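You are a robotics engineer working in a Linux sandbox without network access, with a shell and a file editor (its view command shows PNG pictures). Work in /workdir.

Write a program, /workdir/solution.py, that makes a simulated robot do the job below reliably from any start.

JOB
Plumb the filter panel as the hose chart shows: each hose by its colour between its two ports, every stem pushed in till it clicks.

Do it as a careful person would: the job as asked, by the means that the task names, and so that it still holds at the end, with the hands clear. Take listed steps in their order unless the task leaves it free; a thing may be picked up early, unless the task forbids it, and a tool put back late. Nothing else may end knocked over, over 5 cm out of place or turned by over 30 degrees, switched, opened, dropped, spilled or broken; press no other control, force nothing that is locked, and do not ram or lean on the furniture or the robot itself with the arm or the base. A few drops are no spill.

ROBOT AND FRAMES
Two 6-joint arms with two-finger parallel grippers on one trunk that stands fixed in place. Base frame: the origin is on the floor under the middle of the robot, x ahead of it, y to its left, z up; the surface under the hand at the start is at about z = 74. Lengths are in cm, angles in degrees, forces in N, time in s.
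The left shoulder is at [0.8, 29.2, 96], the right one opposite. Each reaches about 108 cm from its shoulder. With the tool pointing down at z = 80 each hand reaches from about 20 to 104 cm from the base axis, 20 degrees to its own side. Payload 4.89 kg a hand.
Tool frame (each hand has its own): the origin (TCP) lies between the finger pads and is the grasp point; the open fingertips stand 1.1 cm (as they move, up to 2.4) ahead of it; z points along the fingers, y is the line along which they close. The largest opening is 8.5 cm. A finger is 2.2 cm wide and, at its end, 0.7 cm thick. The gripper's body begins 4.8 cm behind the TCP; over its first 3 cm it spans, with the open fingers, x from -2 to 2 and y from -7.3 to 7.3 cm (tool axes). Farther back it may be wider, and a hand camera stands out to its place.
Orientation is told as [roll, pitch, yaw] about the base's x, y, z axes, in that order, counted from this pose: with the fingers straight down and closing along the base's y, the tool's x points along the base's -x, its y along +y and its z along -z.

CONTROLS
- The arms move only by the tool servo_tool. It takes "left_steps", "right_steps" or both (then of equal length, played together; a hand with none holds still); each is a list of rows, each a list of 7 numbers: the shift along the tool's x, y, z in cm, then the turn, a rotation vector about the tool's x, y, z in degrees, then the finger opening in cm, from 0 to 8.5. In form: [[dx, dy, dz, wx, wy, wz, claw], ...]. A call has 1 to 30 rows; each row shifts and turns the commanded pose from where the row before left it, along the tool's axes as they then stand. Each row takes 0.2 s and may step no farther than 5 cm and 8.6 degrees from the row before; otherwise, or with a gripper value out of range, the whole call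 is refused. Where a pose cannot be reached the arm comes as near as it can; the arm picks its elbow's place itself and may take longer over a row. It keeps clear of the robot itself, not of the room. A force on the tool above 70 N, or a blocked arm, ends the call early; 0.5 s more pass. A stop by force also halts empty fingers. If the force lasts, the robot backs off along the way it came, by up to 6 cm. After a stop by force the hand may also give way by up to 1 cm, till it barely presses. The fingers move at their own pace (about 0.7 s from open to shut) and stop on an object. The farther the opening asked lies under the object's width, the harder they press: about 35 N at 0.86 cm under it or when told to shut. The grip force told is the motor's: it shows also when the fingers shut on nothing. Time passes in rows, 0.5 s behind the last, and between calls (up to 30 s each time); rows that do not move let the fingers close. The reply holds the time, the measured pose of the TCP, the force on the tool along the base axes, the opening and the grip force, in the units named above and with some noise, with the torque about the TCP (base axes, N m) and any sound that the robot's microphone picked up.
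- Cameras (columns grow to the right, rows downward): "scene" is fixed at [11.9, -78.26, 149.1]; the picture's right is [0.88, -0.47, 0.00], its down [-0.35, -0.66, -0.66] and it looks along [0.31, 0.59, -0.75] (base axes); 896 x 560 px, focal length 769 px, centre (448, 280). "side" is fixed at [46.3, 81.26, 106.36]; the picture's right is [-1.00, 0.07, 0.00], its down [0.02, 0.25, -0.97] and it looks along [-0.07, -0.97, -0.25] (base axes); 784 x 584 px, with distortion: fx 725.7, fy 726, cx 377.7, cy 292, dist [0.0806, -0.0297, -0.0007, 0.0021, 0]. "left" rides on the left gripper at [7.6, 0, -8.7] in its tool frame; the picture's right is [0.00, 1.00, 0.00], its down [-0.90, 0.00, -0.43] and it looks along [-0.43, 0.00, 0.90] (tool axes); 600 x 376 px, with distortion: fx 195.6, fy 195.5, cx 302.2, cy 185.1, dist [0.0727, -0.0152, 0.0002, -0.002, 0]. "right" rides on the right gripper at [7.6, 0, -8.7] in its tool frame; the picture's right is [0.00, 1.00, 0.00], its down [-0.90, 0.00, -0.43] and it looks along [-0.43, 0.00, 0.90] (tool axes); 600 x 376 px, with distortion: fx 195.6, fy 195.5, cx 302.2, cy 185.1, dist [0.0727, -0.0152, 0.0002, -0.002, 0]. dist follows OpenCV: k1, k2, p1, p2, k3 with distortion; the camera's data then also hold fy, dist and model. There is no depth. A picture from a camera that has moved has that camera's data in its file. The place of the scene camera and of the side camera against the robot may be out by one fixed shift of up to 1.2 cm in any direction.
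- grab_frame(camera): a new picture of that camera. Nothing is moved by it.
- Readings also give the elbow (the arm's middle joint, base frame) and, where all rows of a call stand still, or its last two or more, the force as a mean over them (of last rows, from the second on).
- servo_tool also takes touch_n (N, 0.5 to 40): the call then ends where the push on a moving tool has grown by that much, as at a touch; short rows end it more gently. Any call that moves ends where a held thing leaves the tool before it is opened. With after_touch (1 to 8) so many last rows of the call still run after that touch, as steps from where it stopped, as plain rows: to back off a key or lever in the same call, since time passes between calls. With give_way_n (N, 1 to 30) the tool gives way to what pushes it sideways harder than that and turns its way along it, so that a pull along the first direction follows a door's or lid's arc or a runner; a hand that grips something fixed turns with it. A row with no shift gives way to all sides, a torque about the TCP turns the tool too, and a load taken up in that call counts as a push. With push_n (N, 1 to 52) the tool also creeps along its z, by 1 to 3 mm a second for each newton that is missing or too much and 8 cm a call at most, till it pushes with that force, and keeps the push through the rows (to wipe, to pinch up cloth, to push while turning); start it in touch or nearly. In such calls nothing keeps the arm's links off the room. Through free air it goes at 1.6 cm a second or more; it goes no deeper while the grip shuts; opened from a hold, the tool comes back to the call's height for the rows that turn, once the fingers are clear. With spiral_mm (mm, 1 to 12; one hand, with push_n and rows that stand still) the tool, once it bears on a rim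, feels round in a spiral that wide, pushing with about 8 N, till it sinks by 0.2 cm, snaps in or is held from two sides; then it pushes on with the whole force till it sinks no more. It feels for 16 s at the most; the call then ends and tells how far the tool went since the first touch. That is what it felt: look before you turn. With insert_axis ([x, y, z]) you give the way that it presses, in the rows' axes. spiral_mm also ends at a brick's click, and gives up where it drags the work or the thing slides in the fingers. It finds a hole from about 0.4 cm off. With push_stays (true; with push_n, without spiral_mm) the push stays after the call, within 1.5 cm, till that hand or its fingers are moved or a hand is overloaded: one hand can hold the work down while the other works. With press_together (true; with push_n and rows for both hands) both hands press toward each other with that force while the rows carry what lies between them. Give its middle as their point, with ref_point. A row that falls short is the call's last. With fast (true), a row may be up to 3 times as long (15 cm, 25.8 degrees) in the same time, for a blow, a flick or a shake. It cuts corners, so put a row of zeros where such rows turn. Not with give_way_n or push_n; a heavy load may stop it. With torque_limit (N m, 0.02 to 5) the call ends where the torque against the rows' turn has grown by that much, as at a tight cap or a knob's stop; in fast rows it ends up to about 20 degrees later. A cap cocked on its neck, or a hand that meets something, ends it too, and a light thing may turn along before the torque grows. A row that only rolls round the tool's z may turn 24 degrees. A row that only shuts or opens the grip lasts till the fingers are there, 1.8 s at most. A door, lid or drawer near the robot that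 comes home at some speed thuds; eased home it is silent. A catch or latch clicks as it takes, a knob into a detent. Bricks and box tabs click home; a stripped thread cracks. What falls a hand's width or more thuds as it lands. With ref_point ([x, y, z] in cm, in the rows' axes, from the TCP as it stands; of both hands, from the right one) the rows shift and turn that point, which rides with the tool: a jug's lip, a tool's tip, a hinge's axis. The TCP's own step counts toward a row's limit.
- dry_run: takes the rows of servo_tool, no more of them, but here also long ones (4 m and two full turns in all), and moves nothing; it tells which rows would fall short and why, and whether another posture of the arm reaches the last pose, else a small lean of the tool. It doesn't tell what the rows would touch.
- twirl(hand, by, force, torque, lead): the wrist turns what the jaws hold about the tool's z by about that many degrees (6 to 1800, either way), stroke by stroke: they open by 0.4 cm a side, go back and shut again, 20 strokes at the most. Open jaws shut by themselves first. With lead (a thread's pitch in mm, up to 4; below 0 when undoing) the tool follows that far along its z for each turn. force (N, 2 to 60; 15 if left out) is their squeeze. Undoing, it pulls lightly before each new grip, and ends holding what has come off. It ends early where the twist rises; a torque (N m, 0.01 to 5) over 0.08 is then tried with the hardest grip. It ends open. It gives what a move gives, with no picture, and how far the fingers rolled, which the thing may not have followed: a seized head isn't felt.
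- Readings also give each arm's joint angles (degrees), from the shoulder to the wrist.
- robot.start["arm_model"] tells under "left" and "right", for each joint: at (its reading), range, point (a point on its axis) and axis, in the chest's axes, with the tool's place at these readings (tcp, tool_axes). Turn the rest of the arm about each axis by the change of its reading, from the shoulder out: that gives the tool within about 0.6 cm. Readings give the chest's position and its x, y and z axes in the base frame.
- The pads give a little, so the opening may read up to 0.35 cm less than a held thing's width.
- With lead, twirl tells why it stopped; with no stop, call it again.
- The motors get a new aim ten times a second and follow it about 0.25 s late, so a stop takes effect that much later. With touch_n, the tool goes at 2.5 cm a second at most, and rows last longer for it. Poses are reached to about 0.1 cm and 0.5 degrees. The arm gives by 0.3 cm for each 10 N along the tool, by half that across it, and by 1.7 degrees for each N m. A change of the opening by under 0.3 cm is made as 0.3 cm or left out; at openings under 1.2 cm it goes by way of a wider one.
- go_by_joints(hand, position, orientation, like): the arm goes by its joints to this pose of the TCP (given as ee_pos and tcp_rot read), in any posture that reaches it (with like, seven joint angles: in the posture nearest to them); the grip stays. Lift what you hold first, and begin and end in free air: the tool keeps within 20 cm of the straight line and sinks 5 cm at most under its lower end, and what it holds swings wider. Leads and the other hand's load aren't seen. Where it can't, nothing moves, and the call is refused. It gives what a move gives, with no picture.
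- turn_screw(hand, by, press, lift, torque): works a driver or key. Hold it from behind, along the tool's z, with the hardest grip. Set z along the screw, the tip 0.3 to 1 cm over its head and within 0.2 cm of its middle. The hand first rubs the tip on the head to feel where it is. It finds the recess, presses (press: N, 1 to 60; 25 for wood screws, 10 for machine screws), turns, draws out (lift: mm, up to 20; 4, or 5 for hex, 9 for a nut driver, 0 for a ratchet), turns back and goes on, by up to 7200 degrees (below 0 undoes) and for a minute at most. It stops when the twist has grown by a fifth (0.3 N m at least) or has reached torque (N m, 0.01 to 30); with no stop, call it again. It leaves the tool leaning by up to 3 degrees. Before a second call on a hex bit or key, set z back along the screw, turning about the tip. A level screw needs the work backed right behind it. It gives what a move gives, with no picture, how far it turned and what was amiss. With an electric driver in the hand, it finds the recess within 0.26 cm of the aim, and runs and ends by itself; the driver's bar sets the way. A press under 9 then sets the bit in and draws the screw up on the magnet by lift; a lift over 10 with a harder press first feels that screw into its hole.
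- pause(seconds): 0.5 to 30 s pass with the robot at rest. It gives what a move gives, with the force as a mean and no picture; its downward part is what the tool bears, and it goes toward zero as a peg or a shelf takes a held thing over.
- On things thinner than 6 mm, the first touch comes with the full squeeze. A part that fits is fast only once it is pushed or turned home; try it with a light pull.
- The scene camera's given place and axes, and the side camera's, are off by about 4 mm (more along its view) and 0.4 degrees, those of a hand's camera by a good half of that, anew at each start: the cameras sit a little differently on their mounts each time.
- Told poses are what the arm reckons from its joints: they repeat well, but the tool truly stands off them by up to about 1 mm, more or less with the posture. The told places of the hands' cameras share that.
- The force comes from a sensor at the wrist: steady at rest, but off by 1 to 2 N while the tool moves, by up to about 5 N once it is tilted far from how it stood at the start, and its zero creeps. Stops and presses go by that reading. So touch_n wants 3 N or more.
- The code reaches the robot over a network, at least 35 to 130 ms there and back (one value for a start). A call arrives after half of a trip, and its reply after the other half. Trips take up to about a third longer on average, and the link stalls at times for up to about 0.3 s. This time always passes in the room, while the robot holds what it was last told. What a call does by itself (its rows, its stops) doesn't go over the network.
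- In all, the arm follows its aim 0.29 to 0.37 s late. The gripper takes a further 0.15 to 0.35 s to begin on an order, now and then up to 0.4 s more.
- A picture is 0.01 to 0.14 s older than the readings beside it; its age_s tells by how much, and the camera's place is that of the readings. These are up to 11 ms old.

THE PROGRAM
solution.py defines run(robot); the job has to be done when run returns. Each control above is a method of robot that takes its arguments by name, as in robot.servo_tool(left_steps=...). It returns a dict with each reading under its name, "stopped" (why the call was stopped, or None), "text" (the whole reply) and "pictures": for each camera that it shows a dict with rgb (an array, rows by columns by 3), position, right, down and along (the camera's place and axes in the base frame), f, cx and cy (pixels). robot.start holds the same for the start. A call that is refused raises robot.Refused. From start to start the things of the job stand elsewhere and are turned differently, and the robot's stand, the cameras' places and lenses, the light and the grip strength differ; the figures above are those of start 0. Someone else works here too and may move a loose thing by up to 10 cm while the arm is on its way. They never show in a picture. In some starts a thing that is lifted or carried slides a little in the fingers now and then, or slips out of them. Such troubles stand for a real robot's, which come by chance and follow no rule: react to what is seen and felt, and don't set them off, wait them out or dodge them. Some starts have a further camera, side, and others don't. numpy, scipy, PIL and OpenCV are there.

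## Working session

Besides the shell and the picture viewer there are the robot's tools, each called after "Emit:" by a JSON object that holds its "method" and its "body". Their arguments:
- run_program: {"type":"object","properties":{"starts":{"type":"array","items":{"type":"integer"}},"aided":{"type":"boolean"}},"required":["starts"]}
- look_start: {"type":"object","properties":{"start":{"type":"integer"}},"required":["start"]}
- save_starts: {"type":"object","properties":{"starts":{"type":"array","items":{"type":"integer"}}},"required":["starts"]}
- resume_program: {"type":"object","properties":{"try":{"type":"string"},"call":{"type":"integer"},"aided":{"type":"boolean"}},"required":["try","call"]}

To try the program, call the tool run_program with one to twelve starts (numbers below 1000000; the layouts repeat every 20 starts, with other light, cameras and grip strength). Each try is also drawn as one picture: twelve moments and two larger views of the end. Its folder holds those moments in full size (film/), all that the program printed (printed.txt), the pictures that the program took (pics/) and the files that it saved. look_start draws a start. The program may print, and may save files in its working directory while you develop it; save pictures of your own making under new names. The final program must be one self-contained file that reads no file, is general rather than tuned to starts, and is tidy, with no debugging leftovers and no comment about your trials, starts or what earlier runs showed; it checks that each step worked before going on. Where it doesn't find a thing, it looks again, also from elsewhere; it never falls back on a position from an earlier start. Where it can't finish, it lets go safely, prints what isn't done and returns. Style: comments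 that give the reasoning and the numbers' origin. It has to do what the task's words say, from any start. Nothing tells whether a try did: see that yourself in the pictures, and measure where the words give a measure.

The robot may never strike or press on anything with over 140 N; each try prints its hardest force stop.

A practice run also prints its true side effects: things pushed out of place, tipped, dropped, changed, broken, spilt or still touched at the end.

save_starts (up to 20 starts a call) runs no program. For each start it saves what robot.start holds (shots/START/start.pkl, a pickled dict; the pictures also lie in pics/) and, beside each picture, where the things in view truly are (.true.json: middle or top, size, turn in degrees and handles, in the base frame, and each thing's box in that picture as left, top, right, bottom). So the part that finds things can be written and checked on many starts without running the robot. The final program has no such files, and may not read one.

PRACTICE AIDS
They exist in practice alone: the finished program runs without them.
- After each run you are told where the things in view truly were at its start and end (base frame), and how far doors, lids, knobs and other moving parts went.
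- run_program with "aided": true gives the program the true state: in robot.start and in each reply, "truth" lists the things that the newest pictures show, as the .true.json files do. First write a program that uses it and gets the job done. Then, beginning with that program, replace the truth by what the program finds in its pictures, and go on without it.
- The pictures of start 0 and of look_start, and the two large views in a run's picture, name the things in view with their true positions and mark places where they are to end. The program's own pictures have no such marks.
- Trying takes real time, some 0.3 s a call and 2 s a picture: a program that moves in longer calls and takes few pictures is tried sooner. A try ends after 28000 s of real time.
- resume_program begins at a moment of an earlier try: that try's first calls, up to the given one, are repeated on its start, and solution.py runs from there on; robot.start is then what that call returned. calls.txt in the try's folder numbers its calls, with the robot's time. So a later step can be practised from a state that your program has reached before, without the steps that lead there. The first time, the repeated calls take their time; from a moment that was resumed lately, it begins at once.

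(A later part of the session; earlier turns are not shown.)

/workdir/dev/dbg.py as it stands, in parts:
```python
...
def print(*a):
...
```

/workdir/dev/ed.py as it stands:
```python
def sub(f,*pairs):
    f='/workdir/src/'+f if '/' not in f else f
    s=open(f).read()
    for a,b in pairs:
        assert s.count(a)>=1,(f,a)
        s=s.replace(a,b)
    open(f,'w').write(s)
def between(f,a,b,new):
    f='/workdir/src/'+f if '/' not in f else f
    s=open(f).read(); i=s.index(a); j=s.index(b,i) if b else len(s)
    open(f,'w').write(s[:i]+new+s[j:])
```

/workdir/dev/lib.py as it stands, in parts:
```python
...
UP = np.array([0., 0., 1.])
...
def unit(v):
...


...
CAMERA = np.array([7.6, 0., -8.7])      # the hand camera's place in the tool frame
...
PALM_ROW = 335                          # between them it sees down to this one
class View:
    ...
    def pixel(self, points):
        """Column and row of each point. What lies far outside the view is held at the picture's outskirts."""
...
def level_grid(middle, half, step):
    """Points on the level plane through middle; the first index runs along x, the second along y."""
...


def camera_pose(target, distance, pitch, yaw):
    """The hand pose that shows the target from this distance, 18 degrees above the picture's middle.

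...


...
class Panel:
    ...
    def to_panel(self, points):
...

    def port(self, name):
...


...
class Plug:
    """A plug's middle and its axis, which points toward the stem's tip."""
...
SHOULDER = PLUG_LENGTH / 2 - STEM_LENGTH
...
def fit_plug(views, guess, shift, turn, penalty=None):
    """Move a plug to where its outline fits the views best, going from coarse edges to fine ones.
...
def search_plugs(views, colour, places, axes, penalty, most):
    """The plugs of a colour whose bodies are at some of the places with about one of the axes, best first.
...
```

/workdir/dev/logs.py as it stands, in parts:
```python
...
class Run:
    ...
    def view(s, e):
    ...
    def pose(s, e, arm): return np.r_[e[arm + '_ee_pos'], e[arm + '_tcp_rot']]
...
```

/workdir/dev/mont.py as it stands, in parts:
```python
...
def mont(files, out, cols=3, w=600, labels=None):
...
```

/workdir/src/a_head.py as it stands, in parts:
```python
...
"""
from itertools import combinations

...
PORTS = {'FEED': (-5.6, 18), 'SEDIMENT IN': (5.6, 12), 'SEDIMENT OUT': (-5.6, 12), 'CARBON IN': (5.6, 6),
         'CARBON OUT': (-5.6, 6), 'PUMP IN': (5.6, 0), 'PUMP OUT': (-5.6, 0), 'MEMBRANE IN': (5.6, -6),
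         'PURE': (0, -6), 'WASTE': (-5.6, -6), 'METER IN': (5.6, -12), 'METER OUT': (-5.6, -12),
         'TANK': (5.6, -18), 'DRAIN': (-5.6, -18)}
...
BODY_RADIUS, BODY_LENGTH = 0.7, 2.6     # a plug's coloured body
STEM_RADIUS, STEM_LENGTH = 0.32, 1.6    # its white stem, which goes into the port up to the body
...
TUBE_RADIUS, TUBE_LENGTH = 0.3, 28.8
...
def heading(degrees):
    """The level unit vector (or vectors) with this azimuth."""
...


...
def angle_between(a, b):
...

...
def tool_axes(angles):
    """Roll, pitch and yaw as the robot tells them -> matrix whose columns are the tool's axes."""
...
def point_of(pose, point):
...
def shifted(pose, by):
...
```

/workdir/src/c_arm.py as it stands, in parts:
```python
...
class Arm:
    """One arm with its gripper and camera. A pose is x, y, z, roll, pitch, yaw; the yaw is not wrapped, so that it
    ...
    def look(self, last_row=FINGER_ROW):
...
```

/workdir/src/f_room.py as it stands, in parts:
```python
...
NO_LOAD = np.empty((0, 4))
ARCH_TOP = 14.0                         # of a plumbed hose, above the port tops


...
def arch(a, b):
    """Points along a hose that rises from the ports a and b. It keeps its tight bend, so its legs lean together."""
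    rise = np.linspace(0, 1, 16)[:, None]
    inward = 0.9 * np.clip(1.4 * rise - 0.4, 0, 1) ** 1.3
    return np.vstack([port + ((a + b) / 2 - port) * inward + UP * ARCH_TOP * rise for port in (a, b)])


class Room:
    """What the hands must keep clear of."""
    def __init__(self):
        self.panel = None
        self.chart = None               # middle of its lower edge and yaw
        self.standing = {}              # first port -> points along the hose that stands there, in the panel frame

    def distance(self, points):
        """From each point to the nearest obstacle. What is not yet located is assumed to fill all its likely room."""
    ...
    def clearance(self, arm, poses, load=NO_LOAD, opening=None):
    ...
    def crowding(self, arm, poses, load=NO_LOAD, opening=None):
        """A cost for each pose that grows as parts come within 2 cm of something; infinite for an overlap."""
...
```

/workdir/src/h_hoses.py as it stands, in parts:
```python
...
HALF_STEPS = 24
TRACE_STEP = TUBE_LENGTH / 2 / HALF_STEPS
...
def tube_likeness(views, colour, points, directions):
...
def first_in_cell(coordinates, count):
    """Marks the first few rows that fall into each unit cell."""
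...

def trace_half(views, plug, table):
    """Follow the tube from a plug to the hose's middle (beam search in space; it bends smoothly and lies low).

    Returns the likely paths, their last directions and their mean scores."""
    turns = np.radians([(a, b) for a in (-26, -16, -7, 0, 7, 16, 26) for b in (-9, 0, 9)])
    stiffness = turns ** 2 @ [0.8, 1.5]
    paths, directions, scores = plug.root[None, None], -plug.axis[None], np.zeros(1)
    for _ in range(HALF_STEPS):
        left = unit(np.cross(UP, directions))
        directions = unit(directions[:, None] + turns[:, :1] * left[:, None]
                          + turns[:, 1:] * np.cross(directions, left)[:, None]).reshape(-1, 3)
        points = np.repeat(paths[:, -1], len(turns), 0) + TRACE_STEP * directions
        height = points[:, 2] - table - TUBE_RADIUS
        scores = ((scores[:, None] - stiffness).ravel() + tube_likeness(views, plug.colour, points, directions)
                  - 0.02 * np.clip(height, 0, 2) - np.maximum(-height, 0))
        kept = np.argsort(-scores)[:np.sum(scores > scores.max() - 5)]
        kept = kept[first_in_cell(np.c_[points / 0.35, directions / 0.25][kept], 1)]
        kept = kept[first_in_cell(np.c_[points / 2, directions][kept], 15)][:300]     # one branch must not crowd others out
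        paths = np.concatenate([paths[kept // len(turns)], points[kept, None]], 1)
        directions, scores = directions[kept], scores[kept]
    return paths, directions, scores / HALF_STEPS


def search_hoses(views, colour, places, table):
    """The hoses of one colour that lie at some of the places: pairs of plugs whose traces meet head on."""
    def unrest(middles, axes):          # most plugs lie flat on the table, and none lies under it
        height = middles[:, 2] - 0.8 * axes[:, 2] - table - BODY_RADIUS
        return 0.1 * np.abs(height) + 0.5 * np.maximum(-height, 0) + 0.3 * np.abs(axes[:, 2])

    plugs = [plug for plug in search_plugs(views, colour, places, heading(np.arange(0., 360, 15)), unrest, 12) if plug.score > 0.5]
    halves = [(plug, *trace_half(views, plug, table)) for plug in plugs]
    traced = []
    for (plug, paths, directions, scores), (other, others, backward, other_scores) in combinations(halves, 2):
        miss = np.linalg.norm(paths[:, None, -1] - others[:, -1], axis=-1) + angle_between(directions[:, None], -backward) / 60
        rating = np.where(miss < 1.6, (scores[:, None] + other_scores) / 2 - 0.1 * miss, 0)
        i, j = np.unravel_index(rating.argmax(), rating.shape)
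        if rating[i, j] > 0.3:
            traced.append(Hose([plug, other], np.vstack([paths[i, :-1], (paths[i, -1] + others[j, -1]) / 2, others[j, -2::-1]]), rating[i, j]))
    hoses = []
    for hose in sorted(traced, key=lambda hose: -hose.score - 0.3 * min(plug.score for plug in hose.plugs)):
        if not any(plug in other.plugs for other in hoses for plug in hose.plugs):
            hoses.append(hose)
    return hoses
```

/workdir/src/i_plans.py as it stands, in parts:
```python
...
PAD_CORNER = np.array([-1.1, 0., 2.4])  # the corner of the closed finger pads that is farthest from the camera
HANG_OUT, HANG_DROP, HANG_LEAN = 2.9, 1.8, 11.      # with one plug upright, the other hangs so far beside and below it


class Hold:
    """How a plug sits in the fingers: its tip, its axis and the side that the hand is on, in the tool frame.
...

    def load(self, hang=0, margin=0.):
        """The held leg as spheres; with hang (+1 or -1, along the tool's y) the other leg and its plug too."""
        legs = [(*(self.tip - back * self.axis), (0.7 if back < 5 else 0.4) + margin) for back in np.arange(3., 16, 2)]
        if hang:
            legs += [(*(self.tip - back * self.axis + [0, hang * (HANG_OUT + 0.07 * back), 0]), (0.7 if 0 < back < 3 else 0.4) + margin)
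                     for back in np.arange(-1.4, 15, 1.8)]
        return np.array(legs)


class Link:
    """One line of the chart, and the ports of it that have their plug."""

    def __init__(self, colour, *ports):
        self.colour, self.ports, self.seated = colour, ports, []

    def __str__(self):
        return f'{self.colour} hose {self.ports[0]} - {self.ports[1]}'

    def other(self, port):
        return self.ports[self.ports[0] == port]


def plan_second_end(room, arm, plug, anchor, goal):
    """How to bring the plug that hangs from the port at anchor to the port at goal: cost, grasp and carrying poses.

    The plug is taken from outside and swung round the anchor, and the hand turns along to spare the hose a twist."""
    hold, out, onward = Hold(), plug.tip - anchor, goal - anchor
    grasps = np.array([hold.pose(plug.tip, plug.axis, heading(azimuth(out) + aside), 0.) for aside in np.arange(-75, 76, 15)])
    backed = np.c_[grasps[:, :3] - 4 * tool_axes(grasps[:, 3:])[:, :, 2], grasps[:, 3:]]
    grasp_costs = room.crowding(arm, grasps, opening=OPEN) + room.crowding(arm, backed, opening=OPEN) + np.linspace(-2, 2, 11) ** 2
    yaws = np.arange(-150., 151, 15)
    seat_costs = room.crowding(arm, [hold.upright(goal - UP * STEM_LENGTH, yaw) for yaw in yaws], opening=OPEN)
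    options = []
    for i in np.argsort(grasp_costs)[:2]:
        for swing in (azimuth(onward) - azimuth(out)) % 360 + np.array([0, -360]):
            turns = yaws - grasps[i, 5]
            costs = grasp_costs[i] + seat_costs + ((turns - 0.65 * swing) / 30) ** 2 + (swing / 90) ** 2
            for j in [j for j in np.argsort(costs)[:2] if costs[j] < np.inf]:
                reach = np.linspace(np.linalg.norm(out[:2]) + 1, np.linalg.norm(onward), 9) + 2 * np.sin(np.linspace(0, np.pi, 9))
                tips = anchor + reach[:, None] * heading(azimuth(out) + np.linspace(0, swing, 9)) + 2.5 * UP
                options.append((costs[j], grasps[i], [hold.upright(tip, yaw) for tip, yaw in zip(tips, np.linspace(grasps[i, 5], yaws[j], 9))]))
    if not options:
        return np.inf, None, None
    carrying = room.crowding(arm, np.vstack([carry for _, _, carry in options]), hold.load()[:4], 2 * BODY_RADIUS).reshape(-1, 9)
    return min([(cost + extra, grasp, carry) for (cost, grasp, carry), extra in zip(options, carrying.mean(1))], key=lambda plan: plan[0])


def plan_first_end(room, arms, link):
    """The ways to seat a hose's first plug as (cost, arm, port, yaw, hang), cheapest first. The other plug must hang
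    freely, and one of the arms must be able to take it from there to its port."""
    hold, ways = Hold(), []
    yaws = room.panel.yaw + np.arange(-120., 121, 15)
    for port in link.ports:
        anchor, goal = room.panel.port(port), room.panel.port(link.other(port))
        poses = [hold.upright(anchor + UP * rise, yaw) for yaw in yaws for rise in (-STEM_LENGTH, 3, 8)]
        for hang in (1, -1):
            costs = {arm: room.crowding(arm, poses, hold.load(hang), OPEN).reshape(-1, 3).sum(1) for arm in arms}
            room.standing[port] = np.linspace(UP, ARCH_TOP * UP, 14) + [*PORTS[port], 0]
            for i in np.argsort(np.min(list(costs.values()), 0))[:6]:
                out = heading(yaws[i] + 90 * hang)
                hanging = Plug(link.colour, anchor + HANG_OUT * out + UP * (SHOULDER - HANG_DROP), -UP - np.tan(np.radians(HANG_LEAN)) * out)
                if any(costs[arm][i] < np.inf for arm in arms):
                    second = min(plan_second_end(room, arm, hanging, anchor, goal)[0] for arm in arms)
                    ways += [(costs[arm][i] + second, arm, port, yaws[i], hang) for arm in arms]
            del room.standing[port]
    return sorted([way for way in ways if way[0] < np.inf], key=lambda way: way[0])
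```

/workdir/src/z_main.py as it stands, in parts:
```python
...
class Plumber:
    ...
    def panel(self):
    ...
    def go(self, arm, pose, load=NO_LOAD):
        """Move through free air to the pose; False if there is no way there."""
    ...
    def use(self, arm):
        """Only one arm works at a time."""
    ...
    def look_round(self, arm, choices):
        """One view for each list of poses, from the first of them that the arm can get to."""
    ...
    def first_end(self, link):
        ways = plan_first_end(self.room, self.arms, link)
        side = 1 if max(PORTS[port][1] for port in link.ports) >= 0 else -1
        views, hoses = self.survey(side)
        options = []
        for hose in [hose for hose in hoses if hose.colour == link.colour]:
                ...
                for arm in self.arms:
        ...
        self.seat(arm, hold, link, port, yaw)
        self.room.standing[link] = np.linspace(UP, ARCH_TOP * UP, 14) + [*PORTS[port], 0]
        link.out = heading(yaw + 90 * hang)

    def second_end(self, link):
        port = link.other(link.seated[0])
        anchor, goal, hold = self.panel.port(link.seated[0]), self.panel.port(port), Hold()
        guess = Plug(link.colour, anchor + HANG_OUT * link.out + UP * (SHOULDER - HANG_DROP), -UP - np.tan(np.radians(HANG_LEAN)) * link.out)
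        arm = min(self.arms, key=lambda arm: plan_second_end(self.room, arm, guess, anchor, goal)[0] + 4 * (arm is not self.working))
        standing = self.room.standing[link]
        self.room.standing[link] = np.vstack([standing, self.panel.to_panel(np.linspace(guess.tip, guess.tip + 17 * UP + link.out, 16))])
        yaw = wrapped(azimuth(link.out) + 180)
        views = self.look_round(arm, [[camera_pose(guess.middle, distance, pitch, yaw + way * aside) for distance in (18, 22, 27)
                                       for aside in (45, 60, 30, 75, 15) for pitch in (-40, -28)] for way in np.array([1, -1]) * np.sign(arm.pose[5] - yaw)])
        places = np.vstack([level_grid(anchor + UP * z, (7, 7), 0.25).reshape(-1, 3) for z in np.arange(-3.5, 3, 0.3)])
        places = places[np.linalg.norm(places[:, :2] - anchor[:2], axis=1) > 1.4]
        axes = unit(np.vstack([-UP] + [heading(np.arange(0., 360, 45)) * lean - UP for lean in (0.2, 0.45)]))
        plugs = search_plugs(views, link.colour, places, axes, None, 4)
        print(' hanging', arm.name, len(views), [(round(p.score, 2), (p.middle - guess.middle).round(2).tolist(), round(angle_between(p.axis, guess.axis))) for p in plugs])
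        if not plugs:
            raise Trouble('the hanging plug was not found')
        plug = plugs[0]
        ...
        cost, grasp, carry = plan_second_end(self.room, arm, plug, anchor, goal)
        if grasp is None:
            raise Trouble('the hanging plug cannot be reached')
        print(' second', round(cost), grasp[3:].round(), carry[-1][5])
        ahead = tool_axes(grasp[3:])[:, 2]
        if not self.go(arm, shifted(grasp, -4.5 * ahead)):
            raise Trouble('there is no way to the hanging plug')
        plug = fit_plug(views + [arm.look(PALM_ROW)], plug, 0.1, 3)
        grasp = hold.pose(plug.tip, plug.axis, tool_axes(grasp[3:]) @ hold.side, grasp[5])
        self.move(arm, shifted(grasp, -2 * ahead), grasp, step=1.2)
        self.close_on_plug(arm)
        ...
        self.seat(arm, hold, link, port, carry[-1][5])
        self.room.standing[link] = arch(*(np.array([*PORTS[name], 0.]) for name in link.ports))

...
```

View /workdir/v/a.png

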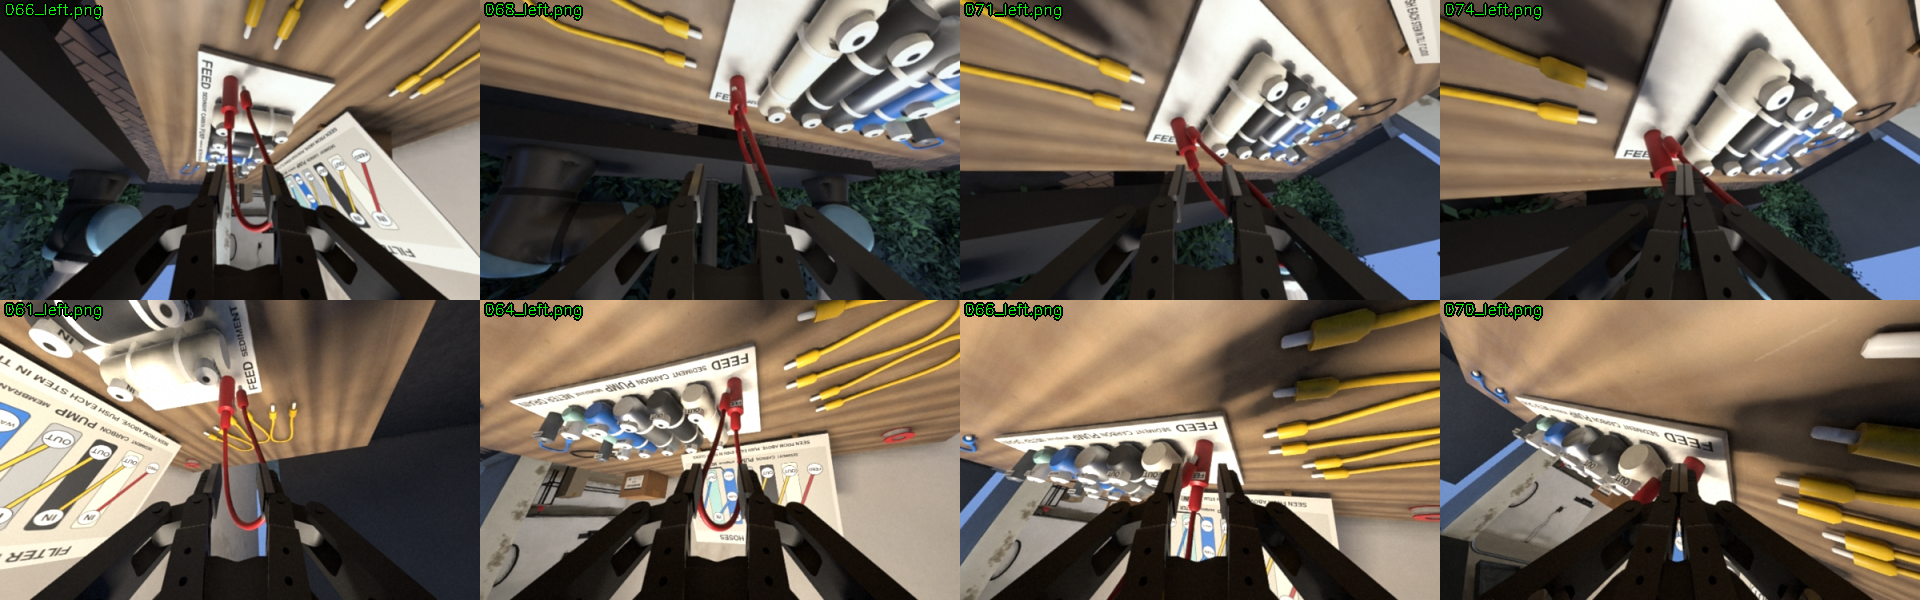

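```bash
cd /workdir/dev && python3 - <<'E'
from logs import *
r=Run('022_start0')
for e in r.log[49:56]:
    if 'pic' in e: print(e['n'],[(t['centre'],t.get('tilt'),t.get('corners')) for t in e['truth'] if 'red' in t['name']])
    else: print(e['n'],len(e['args']['left_steps']),r.pose(e,'left'),e['left_gripper_force'])
print([e['left_gripper_force'] for e in r.log if 'close_on' in e['chain'] and 'pic' not in e])
r=Run('022_start13')
print([e['left_gripper_force'] for e in r.log if 'close_on' in e['chain'] and 'pic' not in e])
E=[e for e in r.pics if 'second_end' in e['chain']][:2]; V=[r.view(e) for e in E]
for v in V: v.last_row=300
A=r.P.port('FEED'); out=unit([-2.8,-0.6,0])
ims=[]
for v in V:
    im=cv2.resize(v.rgb[60:320,200:400,::-1],None,fx=4,fy=4,interpolation=cv2.INTER_CUBIC)
    for x in range(-1,7):
        for z in range(-4,17,2): cv2.circle(im,tuple(((v.pixel(A+out*x+UP*z)-(200,60)+.5)*4).astype(int)),3 if (x==0 or z%10==0) else 2,(0,255,0) if (x==0 or z%10==0) else (255,255,0),-1)
    ims.append(im)
mont(ims,'../v/a.png',2,700)
E
```

```text
50 1 [ 36.73   8.72  83.31   0.5  -34.9  -27.1 ] 0.1
51 5 [ 32.74  10.67  86.26   0.6  -33.5  -27.1 ] 0.1
52 12 [ 37.93  14.98  93.16  -0.1  -40.   -72.  ] 0.0
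53 [([40.0, 10.3, 89.5], None, [[38.3, 7.9, 83.7], [38.6, 7.8, 88.7], [41.6, 13.3, 92.3], [41.6, 13.3, 92.3]]), ([39.8, 10.3, 79.9], 11, None), ([38.2, 7.9, 81.7], 0, None)]
54 14 [  43.97   12.     92.96   -0.2   -40.1  -162.3 ] 0.1
55 [([41.3, 7.8, 89.4], None, [[38.2, 7.9, 83.7], [39.7, 6.2, 92.0], [44.5, 8.5, 93.5], [44.5, 8.9, 92.1]]), ([40.0, 9.0, 80.1], 15, None), ([38.2, 7.9, 81.7], 0, None)]
56 6 [  43.33   12.44   89.27   22.2   -27.   -156.6 ] 0.0
[35.3, 27.7]
[41.5, 33.8]
```

View /workdir/v/a.png

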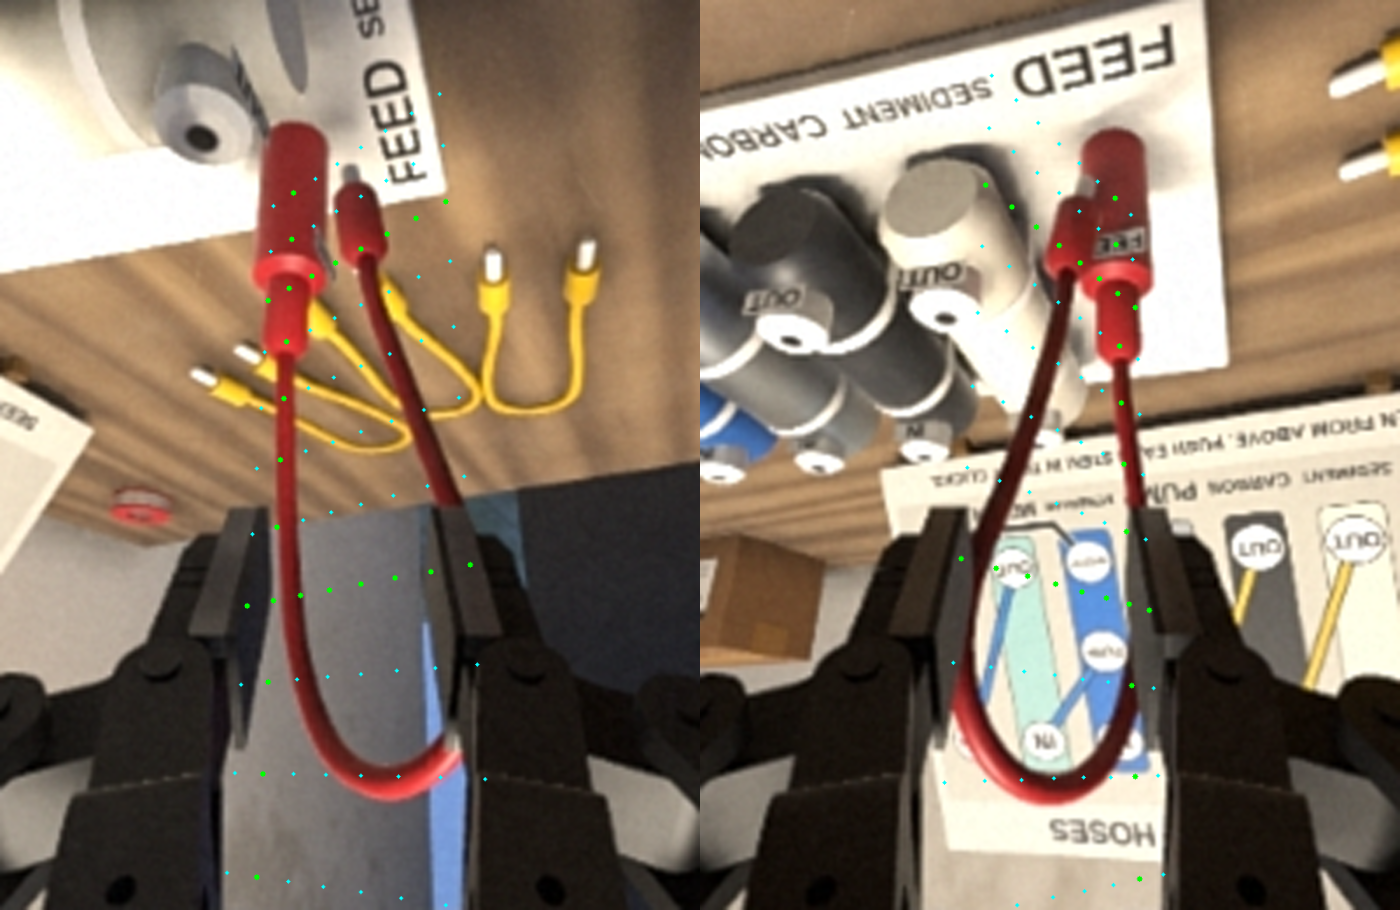

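```bash
cd /workdir/dev && python3 - <<'E'
from ed import *
sub('i_plans.py',
("HANG_OUT, HANG_DROP, HANG_LEAN = 2.9, 1.8, 11.      # with one plug upright, the other hangs so far beside and below it\n",
"""# A hose with one plug upright, measured in pictures: (outward, upward) from that plug's shoulder to the other's tip.
HANGING = np.array([(0, 1.3), (0, 2.6), (0.1, 4), (0.2, 5.4), (0.4, 6.8), (0.6, 8.2), (0.9, 9.6), (1.2, 11), (1.6, 12.3),
                    (2.3, 13.5), (3.4, 14.2), (4.7, 14), (5.7, 13.1), (6.2, 11.8), (6.3, 10.4), (6, 9), (5.6, 7.6), (5.2, 6.2),
                    (4.7, 4.8), (4.2, 3.4), (3.7, 2), (3.3, 0.7), (3.1, -0.3), (2.9, -1.35), (2.7, -2.4), (2.5, -3.4)])
OWN_LEG = 10                            # so many of these points lie above the upright plug
"""))
between('i_plans.py',"    def load(self","class Link",'''    def load(self, hang, margin=0.):
        """The hose as spheres, with its other plug toward the tool's +y (hang 1) or -y (hang -1)."""
        line = self.tip - (HANGING[:, 1:] + STEM_LENGTH) * self.axis + HANGING[:, :1] * [0, hang, 0]
        return np.c_[line, np.where(np.abs(HANGING[:, 1]) < 2, BODY_RADIUS, TUBE_RADIUS) + margin]


def hanging_line(anchor, out):
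    return anchor + HANGING[:, :1] * out + HANGING[:, 1:] * UP


def hanging_plug(colour, anchor, out):
    root, _, middle, _, tip = hanging_line(anchor, out)[-5:]
    return Plug(colour, middle, tip - root)


''')
sub('i_plans.py',("hold.load()[:4]","hold.load(0)[:4]"),
("""            room.standing[port] = np.linspace(UP, ARCH_TOP * UP, 14) + [*PORTS[port], 0]
            for i in np.argsort(np.min(list(costs.values()), 0))[:6]:
                out = heading(yaws[i] + 90 * hang)
                hanging = Plug(link.colour, anchor + HANG_OUT * out + UP * (SHOULDER - HANG_DROP), -UP - np.tan(np.radians(HANG_LEAN)) * out)
                if any(costs[arm][i] < np.inf for arm in arms):
                    second = min(plan_second_end(room, arm, hanging, anchor, goal)[0] for arm in arms)
                    ways += [(costs[arm][i] + second, arm, port, yaws[i], hang) for arm in arms]
            del room.standing[port]
""","""            for i in [i for i in np.argsort(np.min(list(costs.values()), 0))[:6] if any(costs[arm][i] < np.inf for arm in arms)]:
                hanging = hanging_plug(link.colour, anchor, heading(yaws[i] + 90 * hang))
                second = min(plan_second_end(room, arm, link, hanging, port)[0] for arm in arms)
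                ways += [(costs[arm][i] + second, arm, port, yaws[i], hang) for arm in arms]
"""),
("        anchor, goal = room.panel.port(port), room.panel.port(link.other(port))\n","        anchor = room.panel.port(port)\n"),
("def plan_second_end(room, arm, plug, anchor, goal):\n    \"\"\"How to bring the plug that hangs from the port at anchor to the port at goal: cost, grasp and carrying poses.",
 "def plan_second_end(room, arm, link, plug, port):\n    \"\"\"How to bring the plug that hangs from this port to the link's other one: cost, grasp and carrying poses."),
("""swung round the anchor, and the hand turns along to spare the hose a twist.\"\"\"
    hold, out, onward = Hold(), plug.tip - anchor, goal - anchor
""","""swung round the seated one, and the hand turns along to spare the hose a twist.\"\"\"
    anchor, goal = room.panel.port(port), room.panel.port(link.other(port))
    hold, out, onward = Hold(), plug.tip - anchor, goal - anchor
    room = room.including(link, hanging_line(anchor, 0 * UP)[:OWN_LEG])
"""))
open('/workdir/src/i_plans.py','a').write('''

def plan_views(room, arm, link, target, count):
    """Poses that show a hanging plug from well different sides, with nothing before it and little right behind it."""
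    yaws = arm.pose[5] + np.arange(-180., 180, 15)
    poses = np.array([camera_pose(target, distance, pitch, yaw) for yaw in yaws for pitch in (-28, -40, -52) for distance in (22, 28)])
    rays = unit(target - np.array([point_of(pose, CAMERA) for pose in poses]))
    without = room.including(link, hanging_line(room.panel.port(link.seated[0]), 0 * UP)[:OWN_LEG])
    before, behind = (without.distance(target + rays[:, None] * steps[:, None]).min(1) for steps in (np.arange(-16., -1), np.arange(1., 4.5, 0.7)))
    costs = (room.crowding(arm, poses) + 10 * np.maximum(1.5 - before, 0) ** 2 + 2 * np.maximum(1 - behind, 0) ** 2
             + np.tile([0, 1], len(poses) // 2) + ((poses[:, 5] - arm.pose[5]) / 150) ** 2 + 9 * (room.clearance(arm, poses) < 1.5))
    for _ in range(count):
        best = costs.argmin()
        if costs[best] < np.inf:
            yield poses[best]
        costs += (np.maximum(75 - angle_between(rays, rays[best]), 0) / 20) ** 2
''')
sub('f_room.py',("        self.standing = {}              # first port -> points along the hose that stands there, in the panel frame\n",
'''        self.standing = {}              # link -> points along its hose, in the panel frame

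    def including(self, link, line):
        """The room as it would be with the link's hose along this line."""
        room = copy(self)
        room.standing = {**self.standing, link: self.panel.to_panel(line)}
        return room
'''),("ARCH_TOP = 14.0                         # of a plumbed hose, above the port tops\n",""),("UP * ARCH_TOP * rise","14 * UP * rise"),
("It keeps its tight bend, so its legs lean together.","It keeps its tight bend, so its legs lean together\n    up to a height of 14 cm."))
sub('a_head.py',("from itertools","from copy import copy\nfrom itertools"))
between('h_hoses.py',"def trace_half","def search_hoses",'''def trace_tube(views, plug, table, steps):
    """Follow the tube from a plug's root (beam search in space; it bends smoothly, and it rests on the table if it can).

    Returns the likely paths, best first, with their last directions and their mean scores."""
    turns = np.radians([(a, b) for a in (-26, -16, -7, 0, 7, 16, 26) for b in (-9, 0, 9)])
    stiffness = turns ** 2 @ [0.8, 1.5]
    paths, directions, scores = plug.root[None, None], -plug.axis[None], np.zeros(1)
    for _ in range(steps):
        left = unit(np.cross(UP, directions + [1e-6, 0, 0]))
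        directions = unit(directions[:, None] + turns[:, :1] * left[:, None]
                          + turns[:, 1:] * np.cross(directions, left)[:, None]).reshape(-1, 3)
        points = np.repeat(paths[:, -1], len(turns), 0) + TRACE_STEP * directions
        height = points[:, 2] - table - TUBE_RADIUS
        scores = ((scores[:, None] - stiffness).ravel() + tube_likeness(views, plug.colour, points, directions)
                  - 0.02 * np.clip(height, 0, 2) - np.maximum(-height, 0))
        kept = np.argsort(-scores)[:np.sum(scores > scores.max() - 5)]
        kept = kept[first_in_cell(np.c_[points / 0.35, directions / 0.25][kept], 1)]
        kept = kept[first_in_cell(np.c_[points / 2, directions][kept], 15)][:300]     # one branch must not crowd others out
        paths = np.concatenate([paths[kept // len(turns)], points[kept, None]], 1)
        directions, scores = directions[kept], scores[kept]
    return paths, directions, scores / steps


''')
sub('h_hoses.py',("trace_half(views, plug, table)","trace_tube(views, plug, table, HALF_STEPS)"))
open('/workdir/src/h_hoses.py','a').write('''

def search_hanging(views, guess, anchor, table):
    """The free plug of a hose that is seated at the anchor, and how sure that is (about 1 in plain view).

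    It is nearly always close to the guess, but it may have been pushed aside. A real plug has its tube rising from it."""
    def oddness(middles, axes):
        miss = np.sum(((middles - guess.middle) / [0.8, 0.8, 0.5]) ** 2, -1) + (angle_between(axes, guess.axis) / 8) ** 2
        return 0.25 * miss / (miss + 4)

    places = np.vstack([level_grid(anchor + UP * z, (7, 7), 0.25).reshape(-1, 3) for z in np.arange(-3.5, 3.5, 0.3)])
    places = places[np.linalg.norm(places[:, :2] - anchor[:2], axis=1) > 1.5]
    axes = unit(np.vstack([-UP] + [heading(np.arange(0., 360, 45)) * lean - UP for lean in (0.2, 0.45)]))
    plugs = [fit_plug(views, guess, 0.3, 4, oddness), *search_plugs(views, guess.colour, places, axes, oddness, 6)]
    ratings = [(plug.score + trace_tube(views, plug, table, 12)[2][0]) / 2 - oddness(plug.middle, plug.axis) for plug in plugs]
    print('   cands', [(round(float(r), 2), round(float(p.score), 2), (p.middle - guess.middle).round(1).tolist()) for r, p in zip(ratings, plugs)][:4])
    return plugs[int(np.argmax(ratings))], max(ratings)
''')
between('z_main.py',"        self.room.standing[link] = np.linspace(UP","        if grasp is None:",'''        link.out = heading(yaw + 90 * hang)

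    def second_end(self, link):
        port = link.other(link.seated[0])
        anchor, hold = self.panel.port(link.seated[0]), Hold()
        self.room = self.room.including(link, hanging_line(anchor, link.out))
        guess = hanging_plug(link.colour, anchor, link.out)
        arm = min(self.arms, key=lambda arm: plan_second_end(self.room, arm, link, guess, link.seated[0])[0] + 4 * (arm is not self.working))
        self.use(arm)
        views = []
        for pose in plan_views(self.room, arm, link, guess.root, 5):
            views += self.look_round(arm, [[pose]])
            if len(views) >= 2:
                plug, rating = search_hanging(views, guess, anchor, self.panel.table)
                print(' hanging', arm.name, len(views), round(rating, 2), plug.middle.round(2))
                if rating > 0.5:
                    break
        cost, grasp, carry = plan_second_end(self.room, arm, link, plug, link.seated[0])
''')
sub('z_main.py',("""        ahead = tool_axes(grasp[3:])[:, 2]
        if not self.go(arm, shifted(grasp, -4.5 * ahead)):""","""        ahead = unit(tool_axes(grasp[3:]) @ (hold.axis * 0.3 - hold.side))
        if not self.go(arm, shifted(grasp, -7 * ahead)):"""),
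("        plug = fit_plug(views + [arm.look(PALM_ROW)], plug, 0.1, 3)\n","        plug = search_hanging(views + [arm.look(PALM_ROW)], guess, anchor, self.panel.table)[0]\n        print(' final', plug.middle.round(2), plug.axis.round(2))\n"),
("shifted(grasp, -2 * ahead), grasp, step=1.2)","shifted(grasp, -4 * ahead), grasp, step=1.5)"),
("arch(*(np.array([*PORTS[name], 0.]) for name in link.ports))","arch(*(self.panel.to_panel(self.panel.port(name)) for name in link.ports))"))
E
cd .. && ./build.sh src/z_main.py dev/dbg.py; cd dev; python3 t15.py 0 | head -3; python3 - <<'E'
from logs import *
r=Run('022_start13')
E=[e for e in r.pics if 'second_end' in e['chain']][:2]; V=[r.view(e) for e in E]
A=r.P.port('FEED'); g=hanging_plug('red',A,heading(197)); t=time.time(); p,s=search_hanging(V,g,A,74); print(p.middle,p.axis,s,time.time()-t)
class Rb: start=r.start
arm=Arm(Rb,'left'); room=Room(); room.panel=r.P; room.chart=r.chart; l=Link('red','FEED','SEDIMENT IN'); l.seated=['FEED']; arm.yaw=107; arm.opening=3; arm.reading=r.log[46]
room=room.including(l,hanging_line(A,heading(197)))
for p in plan_views(room,arm,l,g.root,5): print(p,room.clearance(arm,p))
E
```

```text
1183 solution.py
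start 0
  red 1.6s  | 7 l FEED -45 +1 | 7 r FEED -45 +1 | 8 l FEED -60 -1 | 8 r FEED -60 -1 | 10 l SEDN 0 +1 | 10 r SEDN 0 +1 | 16 l SEDN 60 -1 | 16 r SEDN 60 -1
  yel 1.3s  | 13 r SEDT 120 +1 | 14 l SEDT 105 +1 | 16 l CARN 60 -1 | 16 r CARN 60 -1 | 20 l SEDT -15 -1 | 20 r SEDT -15 -1 | 28 r CARN 30 +1 | 28 l CARN 30 +1
   cands [(0.54, 0.5, [0.3, 0.3, -0.3]), (0.46, 0.66, [0.6, 1.9, -2.3]), (0.4, 0.58, [1.3, -0.1, -1.1]), (0.54, 0.5, [0.3, 0.3, -0.3])]
[74.14 17.97 79.56] [ 0.24 -0.13 -0.96] 0.5385949256698144 0.8520610332489014
[ 74.78  12.97  95.     0.   -40.   106.7 ] [2.09]
[ 66.9   21.05  93.72   0.   -52.   -28.3 ] [2.46]
[ 68.34  12.17  93.72   0.   -52.    46.7 ] [2.]
[ 71.29  24.62  93.72   0.   -52.   -73.3 ] [4.5]
[ 68.12  18.8  100.59   0.   -28.   -13.3 ] [4.04]
```

Emit:
{"method": "run_program", "body": {"starts": [0,13], "aided": true}}

```text
start 0: the program ran to its end; ended at 54 s after 34 calls; force stops 0; side effects: none; picture: runs/023_start0/film.png
truly, at the start (base frame, cm): red hose middle [33.3, 30.3, 74.4]; red hose plug middle [30.8, 21.5, 74.7], turned 4.0 degrees; red hose plug middle [34.8, 21.3, 74.7], turned 173.0 degrees; yellow hose middle [40.6, 25.2, 74.4]; yellow hose plug middle [38.5, 16.3, 74.7], turned 5.0 degrees; yellow hose plug middle [42.5, 16.3, 74.7], turned 174.0 degrees; yellow hose middle [51.3, 30.3, 74.4]; yellow hose plug middle [47.6, 22.0, 74.7], turned -5.0 degrees; yellow hose plug middle [51.5, 21.2, 74.7], turned 163.0 degrees; yellow hose middle [65.6, 23.7, 74.4]; yellow hose plug middle [65.1, 14.5, 74.7], turned 15.0 degrees; yellow hose plug middle [69.0, 15.2, 74.7], turned -176.0 degrees; blue hose middle [32.4, -48.6, 74.4]; blue hose plug middle [32.4, -39.4, 74.7],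 turned 7.0 degrees; blue hose plug middle [36.3, -40.3, 74.7], turned 139.0 degrees; blue hose middle [47.0, -49.9, 74.4]
truly, at the end (base frame, cm): red hose middle [33.3, 30.3, 74.4]; red hose plug middle [30.8, 21.5, 74.7], turned 4.0 degrees; red hose plug middle [34.8, 21.3, 74.7], turned 173.0 degrees; yellow hose middle [40.6, 25.2, 74.4]; yellow hose plug middle [38.5, 16.3, 74.7], turned 5.0 degrees; yellow hose plug middle [42.5, 16.3, 74.7], turned 174.0 degrees; yellow hose middle [51.3, 30.3, 74.4]; yellow hose plug middle [47.6, 22.0, 74.7], turned -5.0 degrees; yellow hose plug middle [51.5, 21.2, 74.7], turned 163.0 degrees; yellow hose middle [65.6, 23.7, 74.4]; yellow hose plug middle [65.1, 14.5, 74.7], turned 15.0 degrees; yellow hose plug middle [69.0, 15.2, 74.7], turned -176.0 degrees; blue hose middle [32.4, -48.6, 74.4]; blue hose plug middle [32.4, -39.4, 74.7], turned 7.0 degrees; blue hose plug middle [36.3, -40.3, 74.7], turned 139.0 degrees; blue hose middle [47.0, -49.9, 74.4]
CRASH 34 Trouble('no hose to take')
real 38

start 13: the program ran to its end; ended at 109 s after 53 calls; force stops 0; side effects: ro red0 hose b is still touched; picture: runs/023_start13/film.png
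truly, at the start (base frame, cm): red hose middle [62.4, 38.2, 74.4]; red hose plug middle [59.1, 29.7, 74.7], turned -2.0 degrees; red hose plug middle [63.1, 29.1, 74.7], turned 167.0 degrees; yellow hose middle [73.3, 38.9, 74.4]; yellow hose plug middle [68.9, 30.9, 74.7], turned -10.0 degrees; yellow hose plug middle [72.8, 29.8, 74.7], turned 159.0 degrees; yellow hose middle [79.7, 36.6, 74.4]; yellow hose plug middle [77.8, 27.8, 74.7], turned 177.0 degrees; yellow hose plug middle [81.8, 27.6, 74.7], turned 174.0 degrees; yellow hose middle [86.7, 40.1, 74.4]; yellow hose plug middle [86.6, 30.9, 74.7], turned 17.0 degrees; yellow hose plug middle [90.5, 31.9, 74.7], turned -172.0 degrees; blue hose middle [59.9, -36.9, 74.4]; blue hose plug middle [57.0, -28.3, 74.7], turned 26.0 degrees; blue hose plug middle [60.9, -27.9, 74.7], turned 157.0 degrees; blue hose middle [75.6, -37.6, 74.4]
truly, at the end (base frame, cm): red hose middle [73.7, 18.1, 91.8]; red hose plug middle [73.7, 18.2, 82.2], turned -91.0 degrees; red hose plug middle [76.6, 18.4, 83.9], turned -92.0 degrees; yellow hose middle [73.3, 38.9, 74.4]; yellow hose plug middle [68.9, 30.9, 74.7], turned -10.0 degrees; yellow hose plug middle [72.8, 29.8, 74.7], turned 159.0 degrees; yellow hose middle [79.7, 36.6, 74.4]; yellow hose plug middle [77.8, 27.8, 74.7], turned 177.0 degrees; yellow hose plug middle [81.8, 27.6, 74.7], turned 174.0 degrees; yellow hose middle [86.7, 40.1, 74.4]; yellow hose plug middle [86.6, 30.9, 74.7], turned 17.0 degrees; yellow hose plug middle [90.5, 31.9, 74.7], turned -172.0 degrees; blue hose middle [59.9, -36.9, 74.4]; blue hose plug middle [57.0, -28.3, 74.7], turned 26.0 degrees; blue hose plug middle [60.9, -27.9, 74.7], turned 157.0 degrees; blue hose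 middle [75.6, -37.6, 74.4]
CRASH 53 Trouble('the plug does not go into FEED')
real 90
```

```bash
cd /workdir && ls && wc -l src/* && cat build.sh && cat dev/dbg.py && cat dev/logs.py && cat dev/ed.py && ls runs | tail -20
```

```text
__pycache__
build.sh
dev
pics
runs
shots
solution.py
src
start0
v
  116 src/a_head.py
   78 src/b_view.py
  117 src/c_arm.py
   93 src/d_panel.py
   64 src/e_chart.py
  101 src/f_room.py
  110 src/g_plugs.py
   99 src/h_hoses.py
  120 src/i_plans.py
  242 src/z_main.py
 1140 total
#!/bin/bash
# build.sh [extra files]: library (+ main unless extra files are given) -> solution.py
cd /workdir
cat src/[a-y]_*.py > dev/lib.py
if [ $# -gt 0 ]; then cat dev/lib.py "$@" > solution.py; else cat dev/lib.py src/z_*.py > solution.py; fi
python3 -m py_compile solution.py && wc -l solution.py


import pickle, time, sys, traceback
_run = run
class Spy:
    """Logs every call; keeps the truth away from the program."""
    def __init__(s, robot):
        s.r, s.log, s.Refused = robot, [], robot.Refused
        s.start = {k: v for k, v in robot.start.items() if k != 'truth'}
    def __getattr__(s, name):
        def call(**k):
            rep = getattr(s.r, name)(**k)
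            f = sys._getframe(1); chain = []
            while f and f.f_code.co_name != 'run':
                if not f.f_code.co_name.startswith('<') and f.f_code.co_name not in ('servo', 'follow', 'move'): chain.append(f.f_code.co_name)
                f = f.f_back
            e = {a: b for a, b in rep.items() if a not in ('pictures', 'text')}
            e.update(call=name, args=k, chain='/'.join(chain[::-1][1:]), n=len(s.log) + 1, real=time.time())
            if name == 'grab_frame': e['pic'] = {a: b for a, b in rep['pictures'][k['camera']].items() if a != 'rgb'}
            s.log.append(e)
            return {a: b for a, b in rep.items() if a != 'truth'}
        return call
_made = []
_init = Plumber.__init__
def _init2(self, robot): _init(self, robot); _made.append(self)
Plumber.__init__ = _init2
_print = print
_lines = []
def print(*a):
    _lines.append(f'[{len(_spy.log)}] ' + ' '.join(map(str, a)))
    if not str(a[0]).startswith(' ') and not VERBOSE_OFF: _print(_lines[-1])
VERBOSE_OFF = False
def run(robot):
    global _spy
    _spy = spy = Spy(robot); t = time.time()
    try: _run(spy)
    except Exception as e:
        _lines.append(traceback.format_exc()); _print('CRASH', len(spy.log), repr(e)[:200])
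    finally:
        p = _made[0]
        pickle.dump(dict(log=spy.log, start={k: v for k, v in robot.start.items() if k != 'pictures'}, mounts={a.name: a.mount for a in p.arms},
                         panel=p.panel and p.panel.place, chart=p.room.chart), open('log.pkl', 'wb'))
        open('lines.txt', 'w').write('\n'.join(_lines) + '\n'); _print('real', round(time.time() - t))
from lib import *
import pickle, json, glob, time, os
from mont import mont
np.set_printoptions(linewidth=200, suppress=True, precision=2)
class Run:
    def __init__(s, name):
        s.dir = f'/workdir/runs/{name}'; s.__dict__.update(pickle.load(open(s.dir + '/log.pkl', 'rb')))
        s.P = Panel(s.panel); s.pics = [e for e in s.log if 'pic' in e]
        s.files = sorted(f for f in glob.glob(s.dir + '/pics/*.png') if not os.path.basename(f).startswith('000_'))
        for e, f in zip(s.pics, s.files): e['file'] = f
    def view(s, e):
        if isinstance(e, int): e = s.log[e - 1]
        return View(dict(e['pic'], rgb=np.ascontiguousarray(cv2.imread(e['file'])[..., ::-1])), s.mounts.get(e['args']['camera'], np.zeros(6)))
    def pose(s, e, arm): return np.r_[e[arm + '_ee_pos'], e[arm + '_tcp_rot']]
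def draw_plug(im, v, p, k=1, col=(0, 255, 0), off=(0, 0)):
    for q in (p.tip, p.middle + SHOULDER * p.axis, p.root): cv2.circle(im, tuple((((v.pixel(q) - off) + .5) * k).astype(int)), 2, col, -1)
def show(name, a=0, b=None, skip=('look_round',)):
    r = Run(name)
    for e in r.log[a - 1 if a else 0:b]:
        if any(k in e['chain'] for k in skip): continue
        if 'pic' in e: print(e['n'], e['chain'][-30:], os.path.basename(e['file']), [(t['centre'], t['tilt']) for t in e.get('truth', []) if 'plug' in t['name'] and t['centre'][2] > 75.5][:6]); continue
        h = [k for k in e['args'] if k.endswith('_steps')][0][:-6]
        o = {k: v for k, v in e['args'].items() if k in ('push_n', 'spiral_mm', 'touch_n')}
        print(e['n'], e['chain'][-30:], h[0], len(e['args'][h + '_steps']), o or '', f"t={e['t']:.1f}", r.pose(e, h), 'F', np.round(e[h + '_ft_force']), 'w', e[h + '_grip_width'], e.get('heard') or '', (e['stopped'] or '')[28:110])
if __name__ == '__main__':
    import sys; show(sys.argv[1], *map(int, sys.argv[2:]))
def sub(f,*pairs):
    f='/workdir/src/'+f if '/' not in f else f
    s=open(f).read()
    for a,b in pairs:
        assert s.count(a)>=1,(f,a)
        s=s.replace(a,b)
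    open(f,'w').write(s)
def between(f,a,b,new):
    f='/workdir/src/'+f if '/' not in f else f
    s=open(f).read(); i=s.index(a); j=s.index(b,i) if b else len(s)
    open(f,'w').write(s[:i]+new+s[j:])
013_start4
013_start7
014_start0
014_start13
014_start2
015_start0
015_start13
015_start2
016_start0
016_start13
017_start0
017_start13
018_start13
019_start13
020_start0
021_start0
022_start0
022_start13
023_start0
023_start13
```

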